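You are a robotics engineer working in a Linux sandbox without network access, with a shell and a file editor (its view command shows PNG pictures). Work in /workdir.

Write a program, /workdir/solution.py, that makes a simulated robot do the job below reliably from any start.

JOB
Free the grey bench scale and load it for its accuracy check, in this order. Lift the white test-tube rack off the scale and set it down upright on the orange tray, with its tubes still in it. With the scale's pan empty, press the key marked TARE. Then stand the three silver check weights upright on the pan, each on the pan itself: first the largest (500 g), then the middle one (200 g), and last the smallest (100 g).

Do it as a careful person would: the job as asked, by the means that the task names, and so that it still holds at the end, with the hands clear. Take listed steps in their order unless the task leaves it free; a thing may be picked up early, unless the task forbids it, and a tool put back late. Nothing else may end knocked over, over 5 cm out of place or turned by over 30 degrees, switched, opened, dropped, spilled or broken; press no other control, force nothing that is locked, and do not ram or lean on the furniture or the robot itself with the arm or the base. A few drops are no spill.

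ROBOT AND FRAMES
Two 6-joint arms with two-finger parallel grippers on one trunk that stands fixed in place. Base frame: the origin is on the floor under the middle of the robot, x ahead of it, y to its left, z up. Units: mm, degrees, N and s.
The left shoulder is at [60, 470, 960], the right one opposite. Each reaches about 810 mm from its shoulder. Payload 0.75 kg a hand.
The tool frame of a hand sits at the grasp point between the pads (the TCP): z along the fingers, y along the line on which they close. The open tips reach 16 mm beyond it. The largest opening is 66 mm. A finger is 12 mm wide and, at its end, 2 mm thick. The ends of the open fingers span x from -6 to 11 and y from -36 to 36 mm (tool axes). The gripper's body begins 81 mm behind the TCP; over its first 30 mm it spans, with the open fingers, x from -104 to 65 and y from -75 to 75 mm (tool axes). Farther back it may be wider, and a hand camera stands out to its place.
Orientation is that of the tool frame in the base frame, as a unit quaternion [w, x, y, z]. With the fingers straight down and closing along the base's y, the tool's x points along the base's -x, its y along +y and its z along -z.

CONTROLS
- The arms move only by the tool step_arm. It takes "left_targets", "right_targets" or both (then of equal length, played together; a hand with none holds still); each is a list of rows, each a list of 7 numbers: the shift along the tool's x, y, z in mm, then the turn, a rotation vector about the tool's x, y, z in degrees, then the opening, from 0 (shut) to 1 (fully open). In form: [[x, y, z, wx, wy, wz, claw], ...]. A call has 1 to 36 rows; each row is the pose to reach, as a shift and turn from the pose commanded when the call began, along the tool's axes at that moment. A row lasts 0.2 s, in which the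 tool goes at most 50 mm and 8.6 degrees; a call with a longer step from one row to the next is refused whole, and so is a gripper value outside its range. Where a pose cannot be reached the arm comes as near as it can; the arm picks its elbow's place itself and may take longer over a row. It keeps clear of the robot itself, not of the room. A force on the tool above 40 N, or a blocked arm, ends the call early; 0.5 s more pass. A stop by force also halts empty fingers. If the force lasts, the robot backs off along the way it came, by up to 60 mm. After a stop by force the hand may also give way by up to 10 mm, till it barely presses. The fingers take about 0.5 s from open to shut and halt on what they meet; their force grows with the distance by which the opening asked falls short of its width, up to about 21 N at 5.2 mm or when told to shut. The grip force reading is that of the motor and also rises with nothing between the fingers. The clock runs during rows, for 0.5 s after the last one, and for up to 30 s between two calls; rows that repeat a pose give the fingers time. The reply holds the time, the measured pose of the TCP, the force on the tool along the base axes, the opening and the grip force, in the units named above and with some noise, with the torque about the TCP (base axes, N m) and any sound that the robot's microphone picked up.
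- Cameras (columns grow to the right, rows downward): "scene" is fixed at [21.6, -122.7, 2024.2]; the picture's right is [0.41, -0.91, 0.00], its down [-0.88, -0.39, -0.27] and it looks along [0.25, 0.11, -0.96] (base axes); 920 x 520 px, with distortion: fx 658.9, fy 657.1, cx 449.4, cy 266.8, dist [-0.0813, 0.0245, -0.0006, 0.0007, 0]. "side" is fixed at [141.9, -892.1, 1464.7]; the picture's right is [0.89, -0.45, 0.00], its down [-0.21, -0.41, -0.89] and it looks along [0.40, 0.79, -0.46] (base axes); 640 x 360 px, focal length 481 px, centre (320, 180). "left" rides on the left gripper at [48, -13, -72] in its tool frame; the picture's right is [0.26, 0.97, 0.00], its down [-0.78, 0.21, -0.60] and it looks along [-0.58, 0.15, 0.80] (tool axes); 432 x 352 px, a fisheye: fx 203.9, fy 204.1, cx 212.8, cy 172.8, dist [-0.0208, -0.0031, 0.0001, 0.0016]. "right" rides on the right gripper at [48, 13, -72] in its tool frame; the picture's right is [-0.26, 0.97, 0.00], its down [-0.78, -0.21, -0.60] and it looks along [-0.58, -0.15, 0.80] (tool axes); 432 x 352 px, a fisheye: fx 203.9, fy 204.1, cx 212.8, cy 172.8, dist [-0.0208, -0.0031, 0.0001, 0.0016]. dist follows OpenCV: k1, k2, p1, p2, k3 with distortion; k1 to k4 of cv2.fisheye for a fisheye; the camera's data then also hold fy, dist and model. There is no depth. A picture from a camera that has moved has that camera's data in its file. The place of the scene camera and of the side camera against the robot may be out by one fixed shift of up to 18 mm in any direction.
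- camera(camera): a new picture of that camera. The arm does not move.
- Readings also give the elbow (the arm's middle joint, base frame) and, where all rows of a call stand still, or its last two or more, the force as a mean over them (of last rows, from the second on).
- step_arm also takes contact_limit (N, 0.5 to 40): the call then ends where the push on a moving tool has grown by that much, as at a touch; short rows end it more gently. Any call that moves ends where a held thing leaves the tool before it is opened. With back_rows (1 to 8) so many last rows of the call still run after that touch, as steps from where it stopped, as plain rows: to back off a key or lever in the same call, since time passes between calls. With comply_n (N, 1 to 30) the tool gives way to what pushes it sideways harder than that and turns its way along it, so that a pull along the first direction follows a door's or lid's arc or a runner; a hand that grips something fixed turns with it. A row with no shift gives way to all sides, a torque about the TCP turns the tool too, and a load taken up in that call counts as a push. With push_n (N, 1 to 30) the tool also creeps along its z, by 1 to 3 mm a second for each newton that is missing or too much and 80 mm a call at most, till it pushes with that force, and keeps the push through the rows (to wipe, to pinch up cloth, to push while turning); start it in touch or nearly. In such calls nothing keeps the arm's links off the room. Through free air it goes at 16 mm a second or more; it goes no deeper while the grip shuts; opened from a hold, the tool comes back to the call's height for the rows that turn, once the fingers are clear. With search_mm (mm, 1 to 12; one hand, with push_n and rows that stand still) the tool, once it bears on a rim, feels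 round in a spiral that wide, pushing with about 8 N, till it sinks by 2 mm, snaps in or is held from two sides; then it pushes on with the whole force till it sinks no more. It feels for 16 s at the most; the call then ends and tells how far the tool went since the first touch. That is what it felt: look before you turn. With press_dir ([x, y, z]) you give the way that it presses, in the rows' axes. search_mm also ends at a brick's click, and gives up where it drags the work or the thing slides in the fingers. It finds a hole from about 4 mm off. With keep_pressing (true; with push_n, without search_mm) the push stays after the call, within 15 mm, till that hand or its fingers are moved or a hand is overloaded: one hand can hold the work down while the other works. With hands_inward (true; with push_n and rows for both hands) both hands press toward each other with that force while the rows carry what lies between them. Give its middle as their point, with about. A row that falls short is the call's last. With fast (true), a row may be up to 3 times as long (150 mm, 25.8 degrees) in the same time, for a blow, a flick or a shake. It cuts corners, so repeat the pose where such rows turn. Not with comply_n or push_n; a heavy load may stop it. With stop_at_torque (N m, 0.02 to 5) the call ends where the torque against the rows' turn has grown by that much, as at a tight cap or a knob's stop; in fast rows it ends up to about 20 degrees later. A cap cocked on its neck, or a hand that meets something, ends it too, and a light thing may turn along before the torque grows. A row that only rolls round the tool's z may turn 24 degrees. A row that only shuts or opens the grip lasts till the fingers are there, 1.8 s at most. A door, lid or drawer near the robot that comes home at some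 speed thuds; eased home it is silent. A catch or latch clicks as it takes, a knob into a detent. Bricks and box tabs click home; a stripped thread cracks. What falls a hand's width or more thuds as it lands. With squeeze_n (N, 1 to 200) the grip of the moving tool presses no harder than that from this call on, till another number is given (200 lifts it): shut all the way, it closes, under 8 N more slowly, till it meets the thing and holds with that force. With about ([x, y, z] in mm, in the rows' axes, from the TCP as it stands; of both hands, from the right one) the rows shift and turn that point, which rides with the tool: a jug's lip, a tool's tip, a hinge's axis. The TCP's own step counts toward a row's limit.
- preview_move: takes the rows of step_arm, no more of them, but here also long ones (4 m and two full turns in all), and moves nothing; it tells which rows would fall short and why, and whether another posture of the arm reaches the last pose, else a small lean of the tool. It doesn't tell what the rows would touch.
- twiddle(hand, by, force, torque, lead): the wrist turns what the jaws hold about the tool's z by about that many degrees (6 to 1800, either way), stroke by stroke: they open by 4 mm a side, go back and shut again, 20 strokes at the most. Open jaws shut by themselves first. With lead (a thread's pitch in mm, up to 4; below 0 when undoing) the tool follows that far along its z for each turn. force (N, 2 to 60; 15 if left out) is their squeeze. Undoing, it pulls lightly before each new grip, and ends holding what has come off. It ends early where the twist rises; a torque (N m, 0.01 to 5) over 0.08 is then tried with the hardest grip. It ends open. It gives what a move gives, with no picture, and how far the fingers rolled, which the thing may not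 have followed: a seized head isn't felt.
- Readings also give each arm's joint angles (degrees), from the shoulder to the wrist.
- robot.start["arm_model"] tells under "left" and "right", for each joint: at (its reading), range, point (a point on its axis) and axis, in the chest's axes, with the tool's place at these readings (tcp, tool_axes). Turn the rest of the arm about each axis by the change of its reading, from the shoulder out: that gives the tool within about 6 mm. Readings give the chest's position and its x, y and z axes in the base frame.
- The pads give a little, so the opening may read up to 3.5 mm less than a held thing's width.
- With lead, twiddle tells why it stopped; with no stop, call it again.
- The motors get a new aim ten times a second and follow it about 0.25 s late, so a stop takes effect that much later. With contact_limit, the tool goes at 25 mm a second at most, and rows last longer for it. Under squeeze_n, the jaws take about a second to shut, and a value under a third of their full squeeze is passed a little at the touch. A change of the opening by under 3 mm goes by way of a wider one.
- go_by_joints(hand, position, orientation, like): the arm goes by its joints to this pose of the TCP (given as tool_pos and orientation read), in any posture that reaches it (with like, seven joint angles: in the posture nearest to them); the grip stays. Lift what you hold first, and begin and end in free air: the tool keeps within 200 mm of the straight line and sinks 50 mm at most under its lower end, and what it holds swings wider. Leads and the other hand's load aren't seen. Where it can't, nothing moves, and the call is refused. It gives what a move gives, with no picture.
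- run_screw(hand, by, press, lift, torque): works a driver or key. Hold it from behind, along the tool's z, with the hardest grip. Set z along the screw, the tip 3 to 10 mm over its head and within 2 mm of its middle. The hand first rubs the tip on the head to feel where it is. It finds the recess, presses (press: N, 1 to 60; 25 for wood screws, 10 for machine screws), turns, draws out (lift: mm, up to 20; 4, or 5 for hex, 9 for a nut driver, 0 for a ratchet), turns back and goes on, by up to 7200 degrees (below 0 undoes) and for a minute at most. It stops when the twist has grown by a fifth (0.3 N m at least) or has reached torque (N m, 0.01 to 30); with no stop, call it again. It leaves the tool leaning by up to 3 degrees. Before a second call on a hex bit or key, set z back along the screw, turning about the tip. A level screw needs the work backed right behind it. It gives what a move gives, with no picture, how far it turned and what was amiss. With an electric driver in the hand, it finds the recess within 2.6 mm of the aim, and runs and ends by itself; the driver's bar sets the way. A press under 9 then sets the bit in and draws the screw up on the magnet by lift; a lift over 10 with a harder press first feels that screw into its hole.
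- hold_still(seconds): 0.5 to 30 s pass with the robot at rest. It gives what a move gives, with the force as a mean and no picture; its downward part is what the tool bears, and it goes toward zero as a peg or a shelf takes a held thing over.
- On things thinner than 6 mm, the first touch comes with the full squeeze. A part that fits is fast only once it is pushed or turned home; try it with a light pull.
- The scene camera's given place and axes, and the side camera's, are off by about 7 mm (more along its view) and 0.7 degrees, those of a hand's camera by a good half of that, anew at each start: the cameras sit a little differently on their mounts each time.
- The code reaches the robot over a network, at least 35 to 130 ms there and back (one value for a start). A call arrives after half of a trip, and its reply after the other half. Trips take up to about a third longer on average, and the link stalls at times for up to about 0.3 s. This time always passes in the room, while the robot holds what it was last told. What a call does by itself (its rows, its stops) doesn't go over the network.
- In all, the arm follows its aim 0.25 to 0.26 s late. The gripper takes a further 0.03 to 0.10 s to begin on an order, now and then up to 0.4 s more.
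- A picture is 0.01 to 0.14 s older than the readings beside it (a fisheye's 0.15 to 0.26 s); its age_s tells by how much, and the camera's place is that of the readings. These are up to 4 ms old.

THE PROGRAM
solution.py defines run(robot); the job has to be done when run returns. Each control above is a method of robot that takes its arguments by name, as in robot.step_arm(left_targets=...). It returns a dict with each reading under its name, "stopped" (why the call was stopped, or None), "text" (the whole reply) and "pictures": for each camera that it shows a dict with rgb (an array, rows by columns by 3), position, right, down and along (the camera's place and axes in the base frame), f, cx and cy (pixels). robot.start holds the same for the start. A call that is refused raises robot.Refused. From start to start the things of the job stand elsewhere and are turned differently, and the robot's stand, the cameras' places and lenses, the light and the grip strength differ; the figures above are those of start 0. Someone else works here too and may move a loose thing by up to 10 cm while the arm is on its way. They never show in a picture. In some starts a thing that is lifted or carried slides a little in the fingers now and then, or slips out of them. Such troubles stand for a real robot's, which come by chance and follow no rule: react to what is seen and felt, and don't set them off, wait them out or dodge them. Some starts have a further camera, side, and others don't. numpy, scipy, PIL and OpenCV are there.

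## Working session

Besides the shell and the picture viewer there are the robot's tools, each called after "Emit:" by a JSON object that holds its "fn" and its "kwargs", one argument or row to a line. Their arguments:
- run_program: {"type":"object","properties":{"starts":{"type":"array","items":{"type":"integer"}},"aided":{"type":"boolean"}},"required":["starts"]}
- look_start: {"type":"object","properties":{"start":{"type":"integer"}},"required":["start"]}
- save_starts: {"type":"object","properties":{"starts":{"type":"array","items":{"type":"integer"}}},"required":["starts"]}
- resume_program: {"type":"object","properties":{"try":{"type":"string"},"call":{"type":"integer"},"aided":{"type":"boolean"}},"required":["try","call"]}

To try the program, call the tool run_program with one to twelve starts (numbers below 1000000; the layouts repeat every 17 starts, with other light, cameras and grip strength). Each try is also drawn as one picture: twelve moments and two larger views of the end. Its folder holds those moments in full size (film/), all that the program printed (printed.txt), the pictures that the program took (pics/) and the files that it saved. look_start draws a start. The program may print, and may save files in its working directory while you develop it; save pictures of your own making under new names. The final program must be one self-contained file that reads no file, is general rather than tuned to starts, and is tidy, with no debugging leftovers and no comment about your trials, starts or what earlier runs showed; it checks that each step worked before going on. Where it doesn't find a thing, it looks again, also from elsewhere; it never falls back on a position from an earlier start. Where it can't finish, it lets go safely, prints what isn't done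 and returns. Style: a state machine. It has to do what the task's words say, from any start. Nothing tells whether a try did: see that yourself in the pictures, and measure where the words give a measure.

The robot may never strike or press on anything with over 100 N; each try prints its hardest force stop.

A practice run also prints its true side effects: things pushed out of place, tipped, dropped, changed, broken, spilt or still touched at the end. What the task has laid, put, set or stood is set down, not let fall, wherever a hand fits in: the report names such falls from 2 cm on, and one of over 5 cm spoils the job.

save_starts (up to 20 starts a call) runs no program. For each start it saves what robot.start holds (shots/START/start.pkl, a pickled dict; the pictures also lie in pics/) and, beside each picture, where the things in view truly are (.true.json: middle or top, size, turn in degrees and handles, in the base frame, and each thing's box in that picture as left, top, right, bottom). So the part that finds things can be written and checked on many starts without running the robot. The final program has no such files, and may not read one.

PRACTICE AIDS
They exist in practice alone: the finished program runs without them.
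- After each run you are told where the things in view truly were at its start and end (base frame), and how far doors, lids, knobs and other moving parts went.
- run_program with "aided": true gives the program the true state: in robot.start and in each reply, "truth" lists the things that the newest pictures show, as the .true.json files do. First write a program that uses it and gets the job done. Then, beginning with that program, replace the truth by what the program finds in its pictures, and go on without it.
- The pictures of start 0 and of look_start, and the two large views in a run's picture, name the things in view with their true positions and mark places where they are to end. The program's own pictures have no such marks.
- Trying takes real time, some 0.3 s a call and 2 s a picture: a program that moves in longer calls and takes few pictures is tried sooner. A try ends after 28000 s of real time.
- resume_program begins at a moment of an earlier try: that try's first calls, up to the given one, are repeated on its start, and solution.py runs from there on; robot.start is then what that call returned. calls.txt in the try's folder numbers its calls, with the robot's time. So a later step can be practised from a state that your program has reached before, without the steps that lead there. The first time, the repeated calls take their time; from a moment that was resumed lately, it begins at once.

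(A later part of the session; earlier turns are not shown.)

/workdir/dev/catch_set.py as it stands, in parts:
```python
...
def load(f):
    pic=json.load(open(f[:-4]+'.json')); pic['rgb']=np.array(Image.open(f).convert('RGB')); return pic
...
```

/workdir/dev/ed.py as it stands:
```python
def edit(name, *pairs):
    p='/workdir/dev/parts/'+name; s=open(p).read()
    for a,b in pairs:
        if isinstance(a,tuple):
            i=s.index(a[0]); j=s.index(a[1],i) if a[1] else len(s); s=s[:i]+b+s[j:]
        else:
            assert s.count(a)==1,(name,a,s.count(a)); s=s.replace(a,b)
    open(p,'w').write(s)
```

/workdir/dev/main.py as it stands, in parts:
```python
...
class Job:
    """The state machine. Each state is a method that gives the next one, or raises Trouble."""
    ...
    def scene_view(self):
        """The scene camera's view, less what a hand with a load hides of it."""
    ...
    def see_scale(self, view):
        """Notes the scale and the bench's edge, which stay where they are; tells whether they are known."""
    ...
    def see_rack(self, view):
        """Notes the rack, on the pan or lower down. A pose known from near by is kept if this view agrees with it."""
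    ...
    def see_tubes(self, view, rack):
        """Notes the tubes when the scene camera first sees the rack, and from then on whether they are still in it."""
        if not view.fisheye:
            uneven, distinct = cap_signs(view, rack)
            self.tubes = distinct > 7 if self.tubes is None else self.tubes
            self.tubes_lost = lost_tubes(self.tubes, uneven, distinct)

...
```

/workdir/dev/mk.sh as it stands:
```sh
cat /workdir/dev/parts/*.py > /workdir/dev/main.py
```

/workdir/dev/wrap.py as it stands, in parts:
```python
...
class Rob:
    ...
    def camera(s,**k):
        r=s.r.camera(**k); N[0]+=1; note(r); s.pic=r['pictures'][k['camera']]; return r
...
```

View /workdir/runs/050_start2067/film.png

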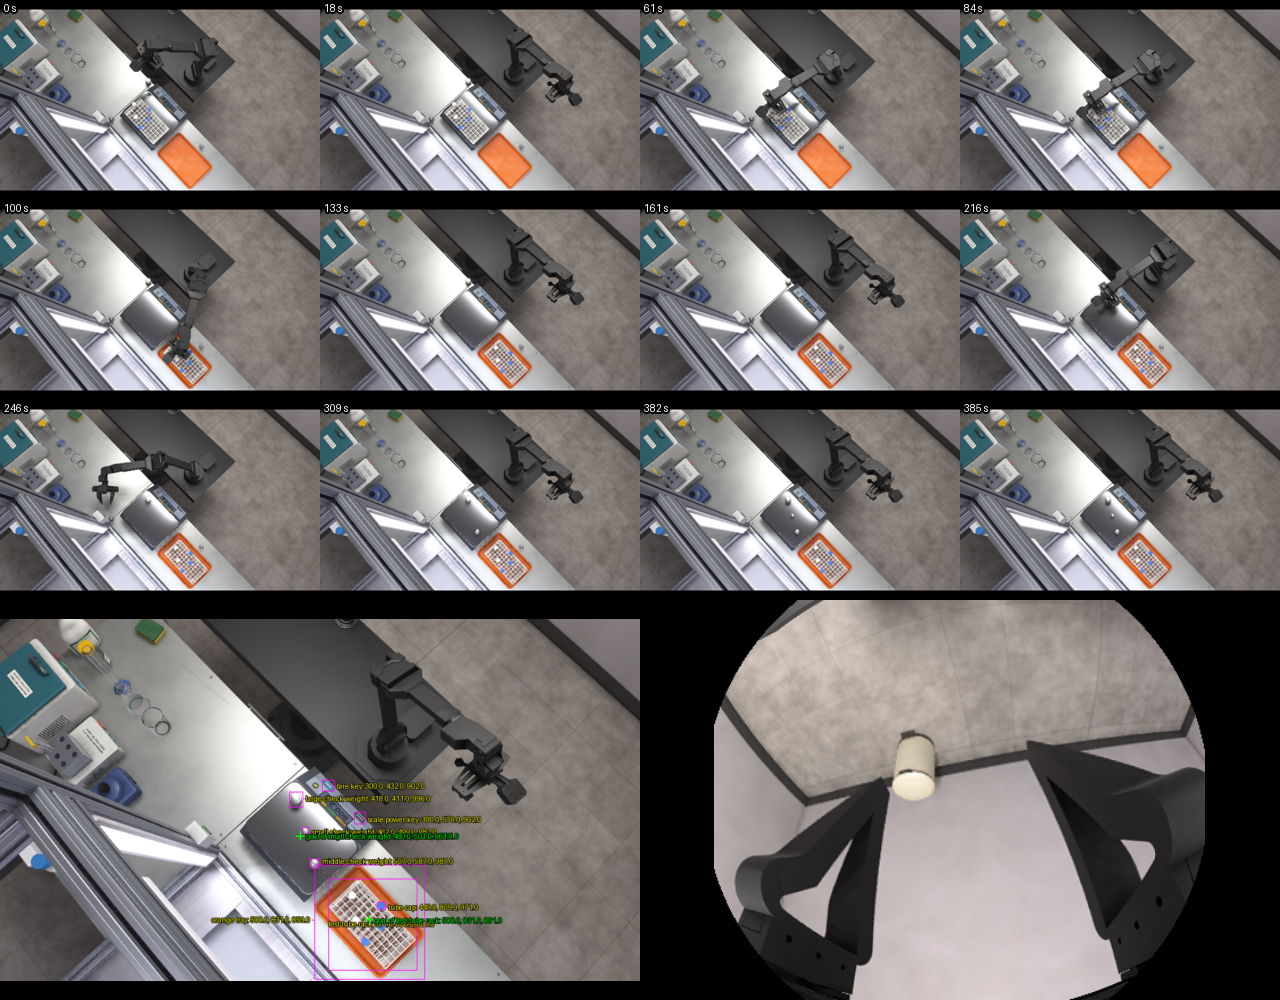

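```bash
cd /workdir/dev; python - <<'EOF'
from ed import edit
edit('r_job.py',("self.tubes = distinct > 7 if self.tubes is None else self.tubes","self.tubes = np.pad(distinct[1:-1, 1:-1] > 7, 1) if self.tubes is None else self.tubes"))
EOF
sh mk.sh; cat > t_tubes5.py <<'EOF'
import sys,glob,json,pickle
sys.path.insert(0,'/workdir/dev')
from main import *
from PIL import Image
from multiprocessing import Pool
class R: start=pickle.load(open('/workdir/shots/0/start.pkl','rb'))
def pic(f):
    p=json.load(open(f[:-4]+'.json')); p['rgb']=np.array(Image.open(f).convert('RGB')); return p
def one(d):
    fs=sorted(glob.glob(d+'/pics/*_scene.png'))
    job=Job(R); cur=[None]; job.link.picture=lambda c: pic(cur[0])
    for f in [fs[1],fs[-2]]:
        cur[0]=f; v=job.scene_view(); job.see_scale(v); job.room.rack=None; job.see_rack(v)
    return f"{d[-4:]}:{job.tubes.sum()}/{job.tubes_lost}"
if __name__=='__main__':
    ds=sorted(sum((glob.glob(f'/workdir/runs/{r}_*') for r in ('034','035','044','050')),[]))
    with Pool(2) as p: print(*p.map(one,ds,1))
EOF
time OMP_NUM_THREADS=1 python t_tubes5.py
cat > /workdir/solution.py <<'EOF'
def run(robot):
    s = robot.start
    print([l for l in s["text"].split("\n") if "right" not in l[:8]][:12])
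    print(robot.preview_move(left_targets=[[0, 0, 0, 0, 0, 0, 0]])["text"][:300])
    s = robot.hold_still(seconds=2)
    print([l for l in s["text"].split("\n") if "right" not in l[:8]][:10])
    robot.camera(camera="left"); robot.camera(camera="scene")
EOF
```

```text
2024:5/0 2025:3/0 2026:5/0 2027:5/0 2028:3/0 2029:5/0 2030:5/0 2031:5/0 2032:3/0 2033:5/0 2034:5/0 2035:5/0 2036:5/0 2037:5/0 2038:5/0 2039:4/0 2040:5/0 2041:5/0 2042:5/0 2043:5/0 2044:4/0 2045:5/0 2046:5/1 2047:4/0 2048:5/0 2049:5/0 2050:5/0 2051:5/0 2052:5/0 2053:5/0 2054:5/0 2055:5/0 2056:5/0 2057:4/0 2058:5/0 2059:4/0 2060:5/0 2061:5/0 2062:5/0 2063:5/0 2064:2/0 2065:5/0 2066:4/0 2067:5/0 2068:5/0 2069:5/0 2070:5/0 2071:5/0
real	3m4.012s
user	5m46.948s
sys	0m8.027s
```

Emit:
{"fn": "resume_program", "kwargs": {
  "try": "050_start2067",
  "call": 105,
  "aided": true
}}

```text
start 2067: the program ran to its end; ended at 202 s after 4 calls; force stops 0; side effects: weight is still touched; picture: runs/051_start2067/film.png
truly, at the start (base frame, mm): test-tube rack middle [510.0, 501.0, 997.0], turned -180.0 degrees; orange tray middle [500.0, 831.0, 859.0], turned 0.0 degrees; tare key middle [300.0, 432.0, 902.0], slid to -0.0 (shut 0.0, open 2.0); large check weight middle [321.0, 301.0, 884.0], turned 117.0 degrees; scale pan top [480.0, 501.0, 961.0], turned -90.0 degrees; middle check weight middle [663.0, 322.0, 875.0], turned -54.0 degrees; small check weight middle [364.0, 845.0, 870.0], turned 138.0 degrees; tube cap middle [500.0, 392.0, 1079.0], turned -135.0 degrees; tube cap middle [458.0, 471.0, 1079.0], turned -133.0 degrees; spray bottle trigger middle [533.0, -570.0, 1075.0], turned to -0.0 degrees (shut 0.0, open 20.0); waste tube middle [500.0, 392.0, 1024.0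], turned -135.0 degrees; empty tube middle [458.0, 471.0, 1024.0], turned -133.0 degrees; sponge middle [365.0, -445.0, 866.0]; tube cap middle [541.0, 451.0, 1079.0], turned 134.0 degrees; tube cap middle [500.0, 511.0, 1079.0], turned 152.0 degrees; balance tube middle [541.0, 451.0, 1024.0], turned 134.0 degrees
truly, at the end (base frame, mm): test-tube rack middle [501.0, 838.0, 889.0], turned 179.0 degrees; orange tray middle [500.0, 831.0, 859.0], turned 0.0 degrees; tare key middle [300.0, 432.0, 902.0], slid to -0.0 (shut 0.0, open 2.0); large check weight middle [421.0, 350.0, 1017.0], turned 64.0 degrees; scale pan top [480.0, 501.0, 961.0], turned -90.0 degrees; middle check weight middle [663.0, 322.0, 875.0], turned -54.0 degrees; small check weight middle [364.0, 845.0, 870.0], turned 138.0 degrees; bench scale middle [446.0, 501.0, 906.0], turned -90.0 degrees; cell light button middle [658.0, 340.0, 1140.0], slid to -0.0 (shut 0.0, open 2.0); scale power key middle [300.0, 576.0, 902.0], slid to -0.0 (shut 0.0, open 2.0); tube cap middle [489.0, 729.0, 971.0], turned -136.0 degrees; top drawer middle [519.0, 75.0, 736.0], slid to 0.0 (shut 0.0, open 475.0)
truly, parts that move: tare key slides from 0 (shut) to 2 (open) mm: -0 at the start, -0 to 1.5 on the way, -0 at the end; spray bottle trigger turns from 0 (shut) to 20 (open) degrees: -0 at the start, -0 to -0 on the way, -0 at the end; scale power key slides from 0 (shut) to 2 (open) mm: -0 at the start, -0 to -0 on the way, -0 at the end; centrifuge start key slides from 0 (shut) to 2 (open) mm: -0 at the start, -0 to -0 on the way, -0 at the end; centrifuge stop key slides from 0 (shut) to 2 (open) mm: -0 at the start, -0 to -0 on the way, -0 at the end; cell light button slides from 0 (shut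) to 2 (open) mm: -0 at the start, -0 to -0 on the way, -0 at the end; top drawer slides from 0 (shut) to 475 (open) mm: 0 at the start, 0 to 0 on the way, 0 at the end; second drawer slides from 0 (shut) to 475 (open) mm: 0 at the start, 0 to 0 on the way, 0 at the end
['clock: 199.1', 'left_tool_pos: [425.6, 346.8, 1037.7]', 'left_orientation: [0.125, -0.156, 0.98, 0.01]', 'left_force: [14.8, -6.4, -2.0]', 'left_moment: [0.02, -0.11, 0.01]', 'left_grip_width: 35.8', 'left_finger_force: 33.1', 'left_joint angles: [23.0, -2.5, 0.0, 98.5, -8.9, 72.5, 42.9]', 'left_elbow: [103.1, 451.1, 1264.2]', "left joints allow a turn about the tool's z of: [210.0, -130.0]", 'chest position: [0.1, -0.1, 960.1]', 'chest axes: [[1.0, 0.0, -0.0001], [0.0, 1.0, -0.0001], [0.0001, 0.0001, 1.0]]']
every row is in reach
['clock: 201.8', 'left_tool_pos: [425.2, 347.1, 1037.7]', 'left_orientation: [0.125, -0.156, 0.98, 0.01]', 'left_force: [11.8, -5.2, -3.6]', 'left_mean force: [12.72, -6.26, -2.83]', 'left_moment: [0.04, -0.13, 0.02]', 'left_grip_width: 35.8', 'left_finger_force: 33.1', 'left_joint angles: [23.0, -2.6, 0.0, 98.6, -8.9, 72.5, 42.9]', 'left_elbow: [103.5, 452.9, 1262.2]']
```

```bash
cd /workdir; cp dev/main_049.py solution.py; ls runs | tail -1; ls runs/$(ls runs | tail -1)/pics
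```

```text
051_start2067
135_left.json
135_left.png
136_scene.json
136_scene.png
```

```bash
cd /workdir; cmp solution.py dev/main_049.py && echo "solution = 049"; diff dev/main_049.py dev/main.py; python - <<'EOF'
from PIL import Image
d='runs/051_start2067/pics/'
s=Image.new('RGB',(1352,520)); s.paste(Image.open(d+'136_scene.png'),(0,0)); s.paste(Image.open(d+'135_left.png'),(920,0)); s.save('dev/a.png')
EOF
```

```text
solution = 049
1675c1675
<             self.tubes = distinct > 7 if self.tubes is None else self.tubes
---
>             self.tubes = np.pad(distinct[1:-1, 1:-1] > 7, 1) if self.tubes is None else self.tubes
```

View /workdir/dev/a.png

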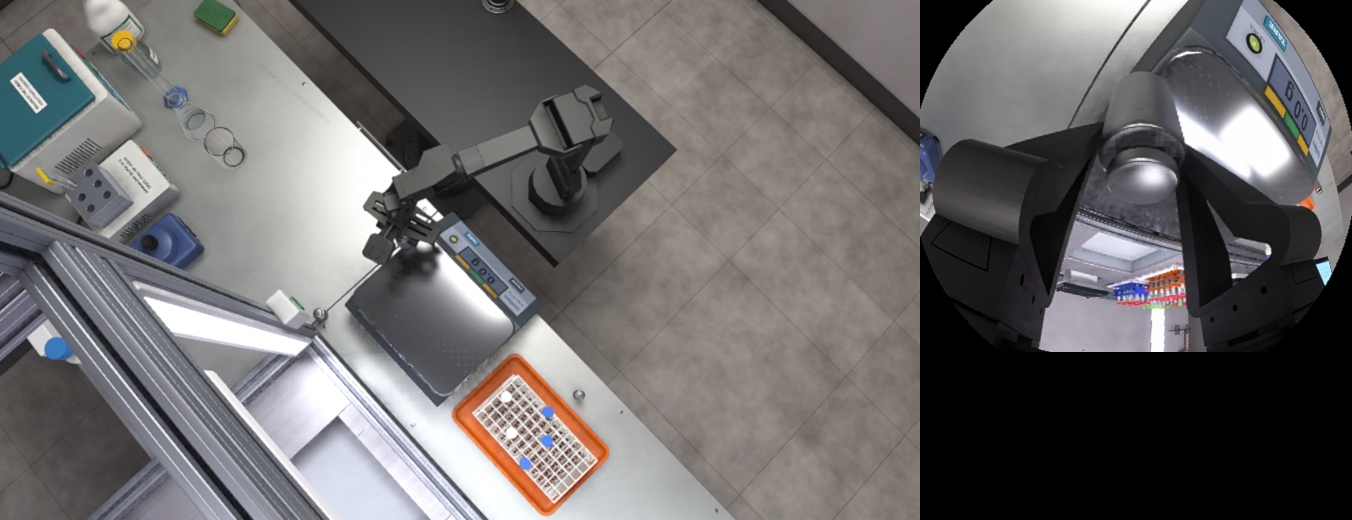

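```bash
cd /workdir; diff dev/main_049.py dev/main.py; cp dev/main.py dev/main_052.py; cp dev/main.py solution.py; python -c "import solution; print('ok', solution.run)"; awk 'length>120' solution.py | wc -l; wc -l solution.py; grep -n -i -E "open\(|truth|pickle|start [0-9]|trial|debug|TODO" solution.py | head; ls runs | tail -3
```

```text
1675c1675
<             self.tubes = distinct > 7 if self.tubes is None else self.tubes
---
>             self.tubes = np.pad(distinct[1:-1, 1:-1] > 7, 1) if self.tubes is None else self.tubes
ok <function run at 0x7fb91fd67d80>
0
2087 solution.py
050_start2070
050_start2071
051_start2067
```

Emit:
{"fn": "run_program", "kwargs": {
  "starts": [2072,2073,2074,2075,2076,2077,2078,2079,2080,2081,2082,2083]
}}

```text
start 2072: the program ran to its end; ended at 498 s after 264 calls; force stops 0; side effects: none; picture: runs/052_start2072/film.png
truly, at the start (base frame, mm): test-tube rack middle [510.0, 188.0, 997.0], turned -180.0 degrees; orange tray middle [528.0, 528.0, 859.0], turned -173.0 degrees; tare key middle [300.0, 119.0, 902.0], slid to -0.0 (shut 0.0, open 2.0); large check weight middle [316.0, -2.0, 884.0], turned 95.0 degrees; scale pan top [480.0, 188.0, 961.0], turned -90.0 degrees; middle check weight middle [520.0, -61.0, 875.0], turned -95.0 degrees; small check weight middle [347.0, 501.0, 870.0], turned -78.0 degrees; tube cap middle [458.0, 158.0, 1079.0], turned -133.0 degrees; tube cap middle [500.0, 198.0, 1079.0], turned 152.0 degrees; empty tube middle [458.0, 158.0, 1024.0], turned -133.0 degrees; empty tube middle [500.0, 198.0, 1024.0], turned 152.0 degrees; scale power key middle [300.0, 263.0, 902.0], slid to -0.0 (shut 0.0, open 2.0); tube cap middle [562.0, 198.0, 1079.0], turned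 130.0 degrees; tube cap middle [541.0, 138.0, 1079.0], turned 134.0 degrees; tube cap middle [500.0, 79.0, 1079.0], turned -135.0 degrees; empty tube middle [562.0, 198.0, 1024.0], turned 130.0 degrees
truly, at the end (base frame, mm): test-tube rack middle [531.0, 525.0, 889.0], turned -172.0 degrees; orange tray middle [528.0, 528.0, 859.0], turned -173.0 degrees; tare key middle [300.0, 119.0, 902.0], slid to -0.0 (shut 0.0, open 2.0); large check weight middle [501.0, 95.0, 996.0], turned 73.0 degrees; scale pan top [480.0, 188.0, 961.0], turned -90.0 degrees; middle check weight middle [420.0, 94.0, 987.0], turned -141.0 degrees; small check weight middle [463.0, 231.0, 982.0], turned -124.0 degrees; stirring rod middle [355.0, -650.0, 853.0], turned -84.0 degrees
truly, parts that move: tare key slides from 0 (shut) to 2 (open) mm: -0 at the start, -0 to 1.5 on the way, -0 at the end; scale power key slides from 0 (shut) to 2 (open) mm: -0 at the start, -0 to -0 on the way, -0 at the end; cell light button slides from 0 (shut) to 2 (open) mm: -0 at the start, -0 to -0 on the way, -0 at the end; top drawer slides from 0 (shut) to 475 (open) mm: 0 at the start, 0 to 0 on the way, 0 at the end
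take_weight: the middle weight is not where it was seen
The scale is tared and loaded.

start 2073: the program ran to its end; ended at 562 s after 291 calls; force stops 0; side effects: none; picture: runs/052_start2073/film.png
truly, at the start (base frame, mm): test-tube rack middle [460.0, -103.0, 997.0], turned 180.0 degrees; orange tray middle [515.0, 253.0, 859.0], turned 174.0 degrees; tare key middle [250.0, -172.0, 902.0], slid to -0.0 (shut 0.0, open 2.0); large check weight middle [476.0, -369.0, 884.0], turned 69.0 degrees; scale pan top [430.0, -103.0, 961.0], turned -90.0 degrees; middle check weight middle [562.0, -425.0, 875.0], turned 101.0 degrees; small check weight middle [288.0, 140.0, 870.0], turned -34.0 degrees; tube cap middle [408.0, -133.0, 1079.0], turned -133.0 degrees; tube cap middle [450.0, -212.0, 1079.0], turned -135.0 degrees; empty tube middle [408.0, -133.0, 1024.0], turned -133.0 degrees; waste tube middle [450.0, -212.0, 1024.0], turned -135.0 degrees; tube cap middle [450.0, -93.0, 1079.0], turned 152.0 degrees; tube cap middle [491.0, -153.0, 1079.0], turned 134.0 degrees; empty tube middle [450.0, -93.0, 1024.0], turned 152.0 degrees; balance tube middle [491.0, -153.0, 1024.0], turned 134.0 degrees; tube cap middle [512.0, -93.0, 1079.0], turned 130.0 degrees
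truly, at the end (base frame, mm): test-tube rack middle [515.0, 255.0, 889.0], turned 174.0 degrees; orange tray middle [515.0, 253.0, 859.0], turned 174.0 degrees; tare key middle [250.0, -172.0, 902.0], slid to -0.0 (shut 0.0, open 2.0); large check weight middle [451.0, -57.0, 996.0], turned 164.0 degrees; scale pan top [430.0, -103.0, 961.0], turned -90.0 degrees; middle check weight middle [410.0, -147.0, 987.0], turned 145.0 degrees; small check weight middle [372.0, -11.0, 982.0], turned -35.0 degrees; stirring rod middle [305.0, -900.0, 853.0], turned -84.0 degrees
truly, parts that move: tare key slides from 0 (shut) to 2 (open) mm: -0 at the start, -0 to 1.5 on the way, -0 at the end; scale power key slides from 0 (shut) to 2 (open) mm: -0 at the start, -0 to -0 on the way, -0 at the end; cell light button slides from 0 (shut) to 2 (open) mm: -0 at the start, -0 to -0 on the way, -0 at the end; top drawer slides from 0 (shut) to 475 (open) mm: 0 at the start, 0 to 0 on the way, 0 at the end; vortex cup slides from 0 (shut) to 3 (open) mm: -0 at the start, -0 to -0 on the way, -0 at the end
carry_weight: the right hand stopped in row 6 (right hand): the held thing left the tool; the commanded pose is now the measured one
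The scale is tared and loaded.

start 2074: the program ran to its end; ended at 454 s after 256 calls; force stops 0; side effects: none; picture: runs/052_start2074/film.png
truly, at the start (base frame, mm): test-tube rack middle [510.0, -158.0, 997.0], turned 180.0 degrees; orange tray middle [508.0, 254.0, 859.0], turned -99.0 degrees; tare key middle [300.0, -227.0, 902.0], slid to -0.0 (shut 0.0, open 2.0); large check weight middle [531.0, -424.0, 884.0], turned -43.0 degrees; scale pan top [480.0, -158.0, 961.0], turned -90.0 degrees; middle check weight middle [611.0, -437.0, 875.0], turned -29.0 degrees; small check weight middle [329.0, 75.0, 870.0], turned -156.0 degrees; tube cap middle [458.0, -188.0, 1079.0], turned -133.0 degrees; empty tube middle [458.0, -188.0, 1024.0], turned -133.0 degrees; tube cap middle [500.0, -267.0, 1079.0], turned -135.0 degrees; tube cap middle [500.0, -148.0, 1079.0], turned 152.0 degrees; waste tube middle [500.0, -267.0, 1024.0], turned -135.0 degrees; tube cap middle [541.0, -208.0, 1079.0], turned 134.0 degrees; empty tube middle [500.0, -148.0, 1024.0], turned 152.0 degrees; scale power key middle [300.0, -83.0, 902.0], slid to -0.0 (shut 0.0, open 2.0); balance tube middle [541.0, -208.0, 1024.0], turned 134.0 degrees
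truly, at the end (base frame, mm): test-tube rack middle [511.0, 254.0, 889.0], turned -98.0 degrees; orange tray middle [508.0, 254.0, 859.0], turned -99.0 degrees; tare key middle [300.0, -227.0, 902.0], slid to -0.0 (shut 0.0, open 2.0); large check weight middle [421.0, -248.0, 996.0], turned -20.0 degrees; scale pan top [480.0, -158.0, 961.0], turned -90.0 degrees; middle check weight middle [502.0, -67.0, 987.0], turned 17.0 degrees; small check weight middle [461.0, -112.0, 982.0], turned -156.0 degrees
truly, parts that move: tare key slides from 0 (shut) to 2 (open) mm: -0 at the start, -0 to 1.5 on the way, -0 at the end; scale power key slides from 0 (shut) to 2 (open) mm: -0 at the start, -0 to -0 on the way, -0 at the end; cell light button slides from 0 (shut) to 2 (open) mm: -0 at the start, -0 to -0 on the way, -0 at the end; top drawer slides from 0 (shut) to 475 (open) mm: 0 at the start, 0 to 0 on the way, 0 at the end; vortex mixer key slides from 0 (shut) to 2 (open) mm: -0 at the start, -0 to -0 on the way, -0 at the end
The scale is tared and loaded.

start 2075: the program ran to its end; ended at 492 s after 270 calls; force stops 0; side effects: none; picture: runs/052_start2075/film.png
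truly, at the start (base frame, mm): test-tube rack middle [460.0, -165.0, 997.0], turned 180.0 degrees; orange tray middle [458.0, 274.0, 859.0], turned -172.0 degrees; tare key middle [250.0, -234.0, 902.0], slid to -0.0 (shut 0.0, open 2.0); large check weight middle [361.0, -480.0, 884.0], turned 101.0 degrees; scale pan top [430.0, -165.0, 961.0], turned -90.0 degrees; middle check weight middle [622.0, -425.0, 875.0], turned 16.0 degrees; small check weight middle [316.0, 68.0, 870.0], turned 95.0 degrees; tube cap middle [408.0, -195.0, 1079.0], turned -133.0 degrees; tube cap middle [450.0, -274.0, 1079.0], turned -135.0 degrees; empty tube middle [408.0, -195.0, 1024.0], turned -133.0 degrees; tube cap middle [450.0, -155.0, 1079.0], turned 152.0 degrees; waste tube middle [450.0, -274.0, 1024.0], turned -135.0 degrees; tube cap middle [491.0, -215.0, 1079.0], turned 134.0 degrees; empty tube middle [450.0, -155.0, 1024.0], turned 152.0 degrees; balance tube middle [491.0, -215.0, 1024.0], turned 134.0 degrees; tube cap middle [512.0, -155.0, 1079.0], turned 130.0 degrees
truly, at the end (base frame, mm): test-tube rack middle [457.0, 266.0, 889.0], turned -170.0 degrees; orange tray middle [458.0, 274.0, 859.0], turned -172.0 degrees; tare key middle [250.0, -234.0, 902.0], slid to -0.0 (shut 0.0, open 2.0); large check weight middle [453.0, -77.0, 996.0], turned -170.0 degrees; scale pan top [430.0, -165.0, 961.0], turned -90.0 degrees; middle check weight middle [374.0, -75.0, 987.0], turned 84.0 degrees; small check weight middle [454.0, -164.0, 982.0], turned 116.0 degrees; stirring rod middle [305.0, -800.0, 853.0], turned -84.0 degrees
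truly, parts that move: tare key slides from 0 (shut) to 2 (open) mm: -0 at the start, -0 to 1.5 on the way, -0 at the end; scale power key slides from 0 (shut) to 2 (open) mm: -0 at the start, -0 to -0 on the way, -0 at the end; cell light button slides from 0 (shut) to 2 (open) mm: -0 at the start, -0 to -0 on the way, -0 at the end; top drawer slides from 0 (shut) to 475 (open) mm: 0 at the start, 0 to 0 on the way, 0 at the end; second drawer slides from 0 (shut) to 475 (open) mm: 0 at the start, 0 to 0 on the way, 0 at the end; vortex mixer key slides from 0 (shut) to 2 (open) mm: -0 at the start, -0 to -0 on the way, -0 at the end; vortex cup slides from 0 (shut) to 3 (open) mm: -0 at the start, -0 to -0 on the way, -0 at the end
The scale is tared and loaded.

start 2076: the program ran to its end; ended at 491 s after 270 calls; force stops 0; side effects: none; picture: runs/052_start2076/film.png
truly, at the start (base frame, mm): test-tube rack middle [460.0, -214.0, 997.0], turned -180.0 degrees; orange tray middle [484.0, 168.0, 859.0], turned 94.0 degrees; tare key middle [250.0, -283.0, 902.0], slid to -0.0 (shut 0.0, open 2.0); large check weight middle [398.0, -549.0, 884.0], turned -111.0 degrees; scale pan top [430.0, -214.0, 961.0], turned -90.0 degrees; middle check weight middle [455.0, -481.0, 875.0], turned 35.0 degrees; small check weight middle [294.0, 75.0, 870.0], turned 45.0 degrees; tube cap middle [450.0, -323.0, 1079.0], turned -135.0 degrees; tube cap middle [408.0, -244.0, 1079.0], turned -133.0 degrees; waste tube middle [450.0, -323.0, 1024.0], turned -135.0 degrees; empty tube middle [408.0, -244.0, 1024.0], turned -133.0 degrees; tube cap middle [491.0, -264.0, 1079.0], turned 134.0 degrees; tube cap middle [450.0, -204.0, 1079.0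], turned 152.0 degrees; balance tube middle [491.0, -264.0, 1024.0], turned 134.0 degrees; empty tube middle [450.0, -204.0, 1024.0], turned 152.0 degrees; tube cap middle [512.0, -204.0, 1079.0], turned 130.0 degrees
truly, at the end (base frame, mm): test-tube rack middle [487.0, 166.0, 889.0], turned -87.0 degrees; orange tray middle [484.0, 168.0, 859.0], turned 94.0 degrees; tare key middle [250.0, -283.0, 902.0], slid to -0.0 (shut 0.0, open 2.0); large check weight middle [369.0, -303.0, 996.0], turned -65.0 degrees; scale pan top [430.0, -214.0, 961.0], turned -90.0 degrees; middle check weight middle [450.0, -302.0, 987.0], turned 36.0 degrees; small check weight middle [411.0, -167.0, 982.0], turned 6.0 degrees
truly, parts that move: tare key slides from 0 (shut) to 2 (open) mm: -0 at the start, -0 to 1.5 on the way, -0 at the end; scale power key slides from 0 (shut) to 2 (open) mm: -0 at the start, -0 to -0 on the way, -0 at the end; monitor power button slides from 0 (shut) to 2 (open) mm: -0 at the start, -0 to -0 on the way, -0 at the end; cell light button slides from 0 (shut) to 2 (open) mm: -0 at the start, -0 to -0 on the way, -0 at the end; top drawer slides from 0 (shut) to 475 (open) mm: 0 at the start, 0 to 0 on the way, 0 at the end; second drawer slides from 0 (shut) to 475 (open) mm: 0 at the start, 0 to 0 on the way, 0 at the end
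carry_weight: the right hand stopped in row 5 (right hand): the held thing left the tool; the commanded pose is now the measured one
The scale is tared and loaded.

start 2077: the program ran to its end; ended at 473 s after 257 calls; force stops 0; side effects: none; picture: runs/052_start2077/film.png
truly, at the start (base frame, mm): test-tube rack middle [460.0, -317.0, 997.0], turned -180.0 degrees; orange tray middle [411.0, 121.0, 859.0], turned 133.0 degrees; tare key middle [250.0, -386.0, 902.0], slid to -0.0 (shut 0.0, open 2.0); large check weight middle [473.0, -532.0, 884.0], turned -72.0 degrees; scale pan top [430.0, -317.0, 961.0], turned -90.0 degrees; middle check weight middle [472.0, -665.0, 875.0], turned 125.0 degrees; small check weight middle [323.0, -133.0, 870.0], turned -1.0 degrees; tube cap middle [408.0, -347.0, 1079.0], turned -133.0 degrees; empty tube middle [408.0, -347.0, 1024.0], turned -133.0 degrees; tube cap middle [450.0, -307.0, 1079.0], turned 152.0 degrees; tube cap middle [450.0, -426.0, 1079.0], turned -135.0 degrees; tube cap middle [491.0, -367.0, 1079.0], turned 134.0 degrees; empty tube middle [450.0, -307.0, 1024.0], turned 152.0 degrees; waste tube middle [450.0, -426.0, 1024.0], turned -135.0 degrees; tube cap middle [512.0, -307.0, 1079.0], turned 130.0 degrees; balance tube middle [491.0, -367.0, 1024.0], turned 134.0 degrees
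truly, at the end (base frame, mm): test-tube rack middle [407.0, 119.0, 889.0], turned 133.0 degrees; orange tray middle [411.0, 121.0, 859.0], turned 133.0 degrees; tare key middle [250.0, -386.0, 902.0], slid to -0.0 (shut 0.0, open 2.0); large check weight middle [452.0, -408.0, 996.0], turned -119.0 degrees; scale pan top [430.0, -317.0, 961.0], turned -90.0 degrees; middle check weight middle [450.0, -272.0, 987.0], turned 170.0 degrees; small check weight middle [373.0, -317.0, 982.0], turned 89.0 degrees; stirring rod middle [305.0, -900.0, 853.0], turned -84.0 degrees
truly, parts that move: tare key slides from 0 (shut) to 2 (open) mm: -0 at the start, -0 to 1.5 on the way, -0 at the end; scale power key slides from 0 (shut) to 2 (open) mm: -0 at the start, -0 to -0 on the way, -0 at the end; cell light button slides from 0 (shut) to 2 (open) mm: -0 at the start, -0 to -0 on the way, -0 at the end; top drawer slides from 0 (shut) to 475 (open) mm: 0 at the start, 0 to 0 on the way, 0 at the end; vortex mixer key slides from 0 (shut) to 2 (open) mm: -0 at the start, -0 to -0 on the way, -0 at the end; second drawer slides from 0 (shut) to 475 (open) mm: 0 at the start, 0 to 0 on the way, 0 at the end; vortex cup slides from 0 (shut) to 3 (open) mm: -0 at the start, -0 to -0 on the way, -0 at the end; third drawer slides from 0 (shut) to 475 (open) mm: 0 at the start, 0 to 0 on the way, 0 at the end
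take_weight: the large weight is not where it was seen
The scale is tared and loaded.

start 2078: the program ran to its end; ended at 867 s after 303 calls; force stops 0; side effects: weight tipped; picture: runs/052_start2078/film.png
truly, at the start (base frame, mm): test-tube rack middle [510.0, -320.0, 997.0], turned 180.0 degrees; orange tray middle [514.0, 121.0, 859.0], turned -80.0 degrees; tare key middle [300.0, -389.0, 902.0], slid to -0.0 (shut 0.0, open 2.0); large check weight middle [545.0, -528.0, 884.0], turned -107.0 degrees; scale pan top [480.0, -320.0, 961.0], turned -90.0 degrees; middle check weight middle [644.0, -579.0, 875.0], turned -78.0 degrees; small check weight middle [426.0, -143.0, 870.0], turned 26.0 degrees; tube cap middle [458.0, -350.0, 1079.0], turned -133.0 degrees; empty tube middle [458.0, -350.0, 1024.0], turned -133.0 degrees; tube cap middle [500.0, -429.0, 1079.0], turned -135.0 degrees; tube cap middle [500.0, -310.0, 1079.0], turned 152.0 degrees; tube cap middle [541.0, -370.0, 1079.0], turned 134.0 degrees; waste tube middle [500.0, -429.0, 1024.0], turned -135.0 degrees; empty tube middle [500.0, -310.0, 1024.0], turned 152.0 degrees; tube cap middle [562.0, -310.0, 1079.0], turned 130.0 degrees; balance tube middle [541.0, -370.0, 1024.0], turned 134.0 degrees
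truly, at the end (base frame, mm): test-tube rack middle [513.0, 121.0, 889.0], turned -80.0 degrees; orange tray middle [514.0, 121.0, 859.0], turned -80.0 degrees; tare key middle [300.0, -389.0, 902.0], slid to -0.0 (shut 0.0, open 2.0); large check weight middle [501.0, -408.0, 996.0], turned -148.0 degrees; scale pan top [480.0, -320.0, 961.0], turned -90.0 degrees; middle check weight middle [610.0, -492.0, 864.0], turned -55.0 degrees; small check weight middle [426.0, -143.0, 870.0], turned 26.0 degrees
truly, parts that move: tare key slides from 0 (shut) to 2 (open) mm: -0 at the start, -0 to 1.5 on the way, -0 at the end; scale power key slides from 0 (shut) to 2 (open) mm: -0 at the start, -0 to -0 on the way, -0 at the end; cell light button slides from 0 (shut) to 2 (open) mm: -0 at the start, -0 to -0 on the way, -0 at the end; top drawer slides from 0 (shut) to 475 (open) mm: 0 at the start, 0 to 0 on the way, 0 at the end; second drawer slides from 0 (shut) to 475 (open) mm: 0 at the start, 0 to 0 on the way, 0 at the end; vortex mixer key slides from 0 (shut) to 2 (open) mm: -0 at the start, -0 to -0 on the way, -0 at the end; vortex cup slides from 0 (shut) to 3 (open) mm: -0 at the start, -0 to -0 on the way, -0 at the end; monitor power button slides from 0 (shut) to 2 (open) mm: -0 at the start, -0 to -0 on the way, -0 at the end
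carry_weight: the right hand stopped in row 6 (right hand): the held thing left the tool; the commanded pose is now the measured one
take_weight: the middle weight is out of reach
take_weight: the middle weight is out of reach
take_weight: the middle weight is out of reach
take_weight: the middle weight is out of reach
take_weight: the middle weight is out of reach
take_weight: the middle weight is not where it was seen
take_weight: the middle weight is out of reach
take_weight: the middle weight is not where it was seen
find_weights: weights not found: middle
take_weight: the middle weight is out of reach
take_weight: the middle weight is out of reach
Not done: standing the middle weight on the pan, standing the small weight on the pan

start 2079: the program ran to its end; ended at 491 s after 272 calls; force stops 0; side effects: none; picture: runs/052_start2079/film.png
truly, at the start (base frame, mm): test-tube rack middle [410.0, -233.0, 997.0], turned 180.0 degrees; orange tray middle [365.0, 227.0, 859.0], turned -148.0 degrees; tare key middle [200.0, -302.0, 902.0], slid to -0.0 (shut 0.0, open 2.0); large check weight middle [290.0, -524.0, 884.0], turned 30.0 degrees; scale pan top [380.0, -233.0, 961.0], turned -90.0 degrees; middle check weight middle [462.0, -574.0, 875.0], turned 119.0 degrees; small check weight middle [372.0, -16.0, 870.0], turned 40.0 degrees; tube cap middle [400.0, -342.0, 1079.0], turned -135.0 degrees; tube cap middle [358.0, -263.0, 1079.0], turned -133.0 degrees; waste tube middle [400.0, -342.0, 1024.0], turned -135.0 degrees; tube cap middle [441.0, -283.0, 1079.0], turned 134.0 degrees; empty tube middle [358.0, -263.0, 1024.0], turned -133.0 degrees; tube cap middle [400.0, -223.0, 1079.0], turned 152.0 degrees; balance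 tube middle [441.0, -283.0, 1024.0], turned 134.0 degrees; empty tube middle [400.0, -223.0, 1024.0], turned 152.0 degrees; tube cap middle [462.0, -223.0, 1079.0], turned 130.0 degrees
truly, at the end (base frame, mm): test-tube rack middle [369.0, 224.0, 889.0], turned -147.0 degrees; orange tray middle [365.0, 227.0, 859.0], turned -148.0 degrees; tare key middle [200.0, -302.0, 902.0], slid to -0.0 (shut 0.0, open 2.0); large check weight middle [402.0, -325.0, 996.0], turned 74.0 degrees; scale pan top [380.0, -233.0, 961.0], turned -90.0 degrees; middle check weight middle [403.0, -190.0, 987.0], turned 155.0 degrees; small check weight middle [322.0, -231.0, 982.0], turned 99.0 degrees; stirring rod middle [255.0, -950.0, 853.0], turned -84.0 degrees
truly, parts that move: tare key slides from 0 (shut) to 2 (open) mm: -0 at the start, -0 to 1.5 on the way, -0 at the end; scale power key slides from 0 (shut) to 2 (open) mm: -0 at the start, -0 to -0 on the way, -0 at the end; cell light button slides from 0 (shut) to 2 (open) mm: -0 at the start, -0 to -0 on the way, -0 at the end; top drawer slides from 0 (shut) to 475 (open) mm: 0 at the start, 0 to 0 on the way, 0 at the end; second drawer slides from 0 (shut) to 475 (open) mm: 0 at the start, 0 to 0 on the way, 0 at the end; vortex mixer key slides from 0 (shut) to 2 (open) mm: -0 at the start, -0 to -0 on the way, -0 at the end; vortex cup slides from 0 (shut) to 3 (open) mm: -0 at the start, -0 to -0 on the way, -0 at the end
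take_weight: the small weight is not where it was seen
The scale is tared and loaded.

start 2080: the program ran to its end; ended at 455 s after 237 calls; force stops 0; side effects: none; picture: runs/052_start2080/film.png
truly, at the start (base frame, mm): test-tube rack middle [510.0, -140.0, 997.0], turned 180.0 degrees; orange tray middle [500.0, 190.0, 859.0], turned 0.0 degrees; tare key middle [300.0, -209.0, 902.0], slid to -0.0 (shut 0.0, open 2.0); large check weight middle [341.0, -362.0, 884.0], turned -49.0 degrees; scale pan top [480.0, -140.0, 961.0], turned -90.0 degrees; middle check weight middle [500.0, -339.0, 875.0], turned -61.0 degrees; small check weight middle [347.0, 122.0, 870.0], turned -149.0 degrees; tube cap middle [458.0, -170.0, 1079.0], turned -133.0 degrees; tube cap middle [500.0, -249.0, 1079.0], turned -135.0 degrees; empty tube middle [458.0, -170.0, 1024.0], turned -133.0 degrees; tube cap middle [500.0, -130.0, 1079.0], turned 152.0 degrees; waste tube middle [500.0, -249.0, 1024.0], turned -135.0 degrees; tube cap middle [541.0, -190.0, 1079.0], turned 134.0 degrees; empty tube middle [500.0, -130.0, 1024.0], turned 152.0 degrees; balance tube middle [541.0, -190.0, 1024.0], turned 134.0 degrees; tube cap middle [562.0, -130.0, 1079.0], turned 130.0 degrees
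truly, at the end (base frame, mm): test-tube rack middle [504.0, 186.0, 889.0], turned -179.0 degrees; orange tray middle [500.0, 190.0, 859.0], turned 0.0 degrees; tare key middle [300.0, -209.0, 902.0], slid to -0.0 (shut 0.0, open 2.0); large check weight middle [500.0, -95.0, 996.0], turned -71.0 degrees; scale pan top [480.0, -140.0, 961.0], turned -90.0 degrees; middle check weight middle [460.0, -185.0, 987.0], turned -105.0 degrees; small check weight middle [423.0, -52.0, 982.0], turned -171.0 degrees; stirring rod middle [355.0, -750.0, 853.0], turned -84.0 degrees
truly, parts that move: tare key slides from 0 (shut) to 2 (open) mm: -0 at the start, -0 to 1.5 on the way, -0 at the end; scale power key slides from 0 (shut) to 2 (open) mm: -0 at the start, -0 to -0 on the way, -0 at the end; cell light button slides from 0 (shut) to 2 (open) mm: -0 at the start, -0 to -0 on the way, -0 at the end; top drawer slides from 0 (shut) to 475 (open) mm: 0 at the start, 0 to 0 on the way, 0 at the end; second drawer slides from 0 (shut) to 475 (open) mm: 0 at the start, 0 to 0 on the way, 0 at the end; vortex mixer key slides from 0 (shut) to 2 (open) mm: -0 at the start, -0 to -0 on the way, -0 at the end
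The scale is tared and loaded.

start 2081: the program ran to its end; ended at 466 s after 262 calls; force stops 0; side effects: none; picture: runs/052_start2081/film.png
truly, at the start (base frame, mm): test-tube rack middle [510.0, -252.0, 997.0], turned 180.0 degrees; orange tray middle [560.0, 193.0, 859.0], turned 166.0 degrees; tare key middle [300.0, -321.0, 902.0], slid to -0.0 (shut 0.0, open 2.0); large check weight middle [540.0, -528.0, 884.0], turned 90.0 degrees; scale pan top [480.0, -252.0, 961.0], turned -90.0 degrees; middle check weight middle [651.0, -512.0, 875.0], turned 103.0 degrees; small check weight middle [320.0, 75.0, 870.0], turned -145.0 degrees; tube cap middle [458.0, -282.0, 1079.0], turned -133.0 degrees; empty tube middle [458.0, -282.0, 1024.0], turned -133.0 degrees; tube cap middle [500.0, -361.0, 1079.0], turned -135.0 degrees; tube cap middle [500.0, -242.0, 1079.0], turned 152.0 degrees; waste tube middle [500.0, -361.0, 1024.0], turned -135.0 degrees; tube cap middle [541.0, -302.0, 1079.0], turned 134.0 degrees; empty tube middle [500.0, -242.0, 1024.0], turned 152.0 degrees; balance tube middle [541.0, -302.0, 1024.0], turned 134.0 degrees; tube cap middle [562.0, -242.0, 1079.0], turned 130.0 degrees
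truly, at the end (base frame, mm): test-tube rack middle [555.0, 189.0, 889.0], turned 169.0 degrees; orange tray middle [560.0, 193.0, 859.0], turned 166.0 degrees; tare key middle [300.0, -321.0, 902.0], slid to -0.0 (shut 0.0, open 2.0); large check weight middle [499.0, -160.0, 996.0], turned 137.0 degrees; scale pan top [480.0, -252.0, 961.0], turned -90.0 degrees; middle check weight middle [501.0, -341.0, 987.0], turned 105.0 degrees; small check weight middle [461.0, -251.0, 982.0], turned 172.0 degrees; stirring rod middle [355.0, -800.0, 853.0], turned -84.0 degrees
truly, parts that move: tare key slides from 0 (shut) to 2 (open) mm: -0 at the start, -0 to 1.5 on the way, -0 at the end; scale power key slides from 0 (shut) to 2 (open) mm: -0 at the start, -0 to -0 on the way, -0 at the end; cell light button slides from 0 (shut) to 2 (open) mm: -0 at the start, -0 to -0 on the way, -0 at the end; top drawer slides from 0 (shut) to 475 (open) mm: 0 at the start, 0 to 0 on the way, 0 at the end; vortex mixer key slides from 0 (shut) to 2 (open) mm: -0 at the start, -0 to -0 on the way, -0 at the end; vortex cup slides from 0 (shut) to 3 (open) mm: -0 at the start, -0 to -0 on the way, -0 at the end; second drawer slides from 0 (shut) to 475 (open) mm: 0 at the start, 0 to 0 on the way, 0 at the end
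The scale is tared and loaded.

start 2082: the program ran to its end; ended at 496 s after 274 calls; force stops 0; side effects: none; picture: runs/052_start2082/film.png
truly, at the start (base frame, mm): test-tube rack middle [510.0, -140.0, 997.0], turned 180.0 degrees; orange tray middle [496.0, 223.0, 859.0], turned -12.0 degrees; tare key middle [300.0, -209.0, 902.0], slid to -0.0 (shut 0.0, open 2.0); large check weight middle [492.0, -481.0, 884.0], turned 119.0 degrees; scale pan top [480.0, -140.0, 961.0], turned -90.0 degrees; middle check weight middle [578.0, -356.0, 875.0], turned 118.0 degrees; small check weight middle [335.0, 187.0, 870.0], turned 108.0 degrees; tube cap middle [458.0, -170.0, 1079.0], turned -133.0 degrees; tube cap middle [500.0, -249.0, 1079.0], turned -135.0 degrees; empty tube middle [458.0, -170.0, 1024.0], turned -133.0 degrees; tube cap middle [500.0, -130.0, 1079.0], turned 152.0 degrees; waste tube middle [500.0, -249.0, 1024.0], turned -135.0 degrees; tube cap middle [541.0, -190.0, 1079.0], turned 134.0 degrees; empty tube middle [500.0, -130.0, 1024.0], turned 152.0 degrees; balance tube middle [541.0, -190.0, 1024.0], turned 134.0 degrees; tube cap middle [562.0, -130.0, 1079.0], turned 130.0 degrees
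truly, at the end (base frame, mm): test-tube rack middle [495.0, 219.0, 889.0], turned 169.0 degrees; orange tray middle [496.0, 223.0, 859.0], turned -12.0 degrees; tare key middle [300.0, -209.0, 902.0], slid to -0.0 (shut 0.0, open 2.0); large check weight middle [501.0, -96.0, 996.0], turned 140.0 degrees; scale pan top [480.0, -140.0, 961.0], turned -90.0 degrees; middle check weight middle [461.0, -185.0, 987.0], turned 95.0 degrees; small check weight middle [424.0, -55.0, 982.0], turned 85.0 degrees; stirring rod middle [355.0, -850.0, 853.0], turned -84.0 degrees
truly, parts that move: tare key slides from 0 (shut) to 2 (open) mm: -0 at the start, -0 to 1.5 on the way, -0 at the end; scale power key slides from 0 (shut) to 2 (open) mm: -0 at the start, -0 to -0 on the way, -0 at the end; cell light button slides from 0 (shut) to 2 (open) mm: -0 at the start, -0 to -0 on the way, -0 at the end; top drawer slides from 0 (shut) to 475 (open) mm: 0 at the start, 0 to 0 on the way, 0 at the end; second drawer slides from 0 (shut) to 475 (open) mm: 0 at the start, 0 to 0 on the way, 0 at the end; vortex mixer key slides from 0 (shut) to 2 (open) mm: -0 at the start, -0 to -0 on the way, -0 at the end
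pass_rack: the left hand cannot reach that far
take_weight: the large weight is not where it was seen
The scale is tared and loaded.

start 2083: the program ran to its end; ended at 497 s after 276 calls; force stops 0; side effects: none; picture: runs/052_start2083/film.png
truly, at the start (base frame, mm): test-tube rack middle [560.0, -169.0, 997.0], turned -180.0 degrees; orange tray middle [548.0, 179.0, 859.0], turned -177.0 degrees; tare key middle [350.0, -238.0, 902.0], slid to -0.0 (shut 0.0, open 2.0); large check weight middle [596.0, -424.0, 884.0], turned -72.0 degrees; scale pan top [530.0, -169.0, 961.0], turned -90.0 degrees; middle check weight middle [586.0, -508.0, 875.0], turned -38.0 degrees; small check weight middle [411.0, 109.0, 870.0], turned -7.0 degrees; tube cap middle [508.0, -199.0, 1079.0], turned -133.0 degrees; empty tube middle [508.0, -199.0, 1024.0], turned -133.0 degrees; tube cap middle [550.0, -159.0, 1079.0], turned 152.0 degrees; tube cap middle [550.0, -278.0, 1079.0], turned -135.0 degrees; scale power key middle [350.0, -94.0, 902.0], slid to -0.0 (shut 0.0, open 2.0); empty tube middle [550.0, -159.0, 1024.0], turned 152.0 degrees; waste tube middle [550.0, -278.0, 1024.0], turned -135.0 degrees; tube cap middle [591.0, -219.0, 1079.0], turned 134.0 degrees; balance tube middle [591.0, -219.0, 1024.0], turned 134.0 degrees
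truly, at the end (base frame, mm): test-tube rack middle [545.0, 176.0, 889.0], turned -176.0 degrees; orange tray middle [548.0, 179.0, 859.0], turned -177.0 degrees; tare key middle [350.0, -238.0, 902.0], slid to -0.0 (shut 0.0, open 2.0); large check weight middle [469.0, -78.0, 996.0], turned -27.0 degrees; scale pan top [530.0, -169.0, 961.0], turned -90.0 degrees; middle check weight middle [551.0, -257.0, 987.0], turned -15.0 degrees; small check weight middle [509.0, -167.0, 982.0], turned -9.0 degrees
truly, parts that move: tare key slides from 0 (shut) to 2 (open) mm: -0 at the start, -0 to 1.5 on the way, -0 at the end; scale power key slides from 0 (shut) to 2 (open) mm: -0 at the start, -0 to -0 on the way, -0 at the end; monitor power button slides from 0 (shut) to 2 (open) mm: -0 at the start, -0 to -0 on the way, -0 at the end; cell light button slides from 0 (shut) to 2 (open) mm: -0 at the start, -0 to -0 on the way, -0 at the end; top drawer slides from 0 (shut) to 475 (open) mm: 0 at the start, 0 to 0 on the way, 0 at the end
The scale is tared and loaded.
```

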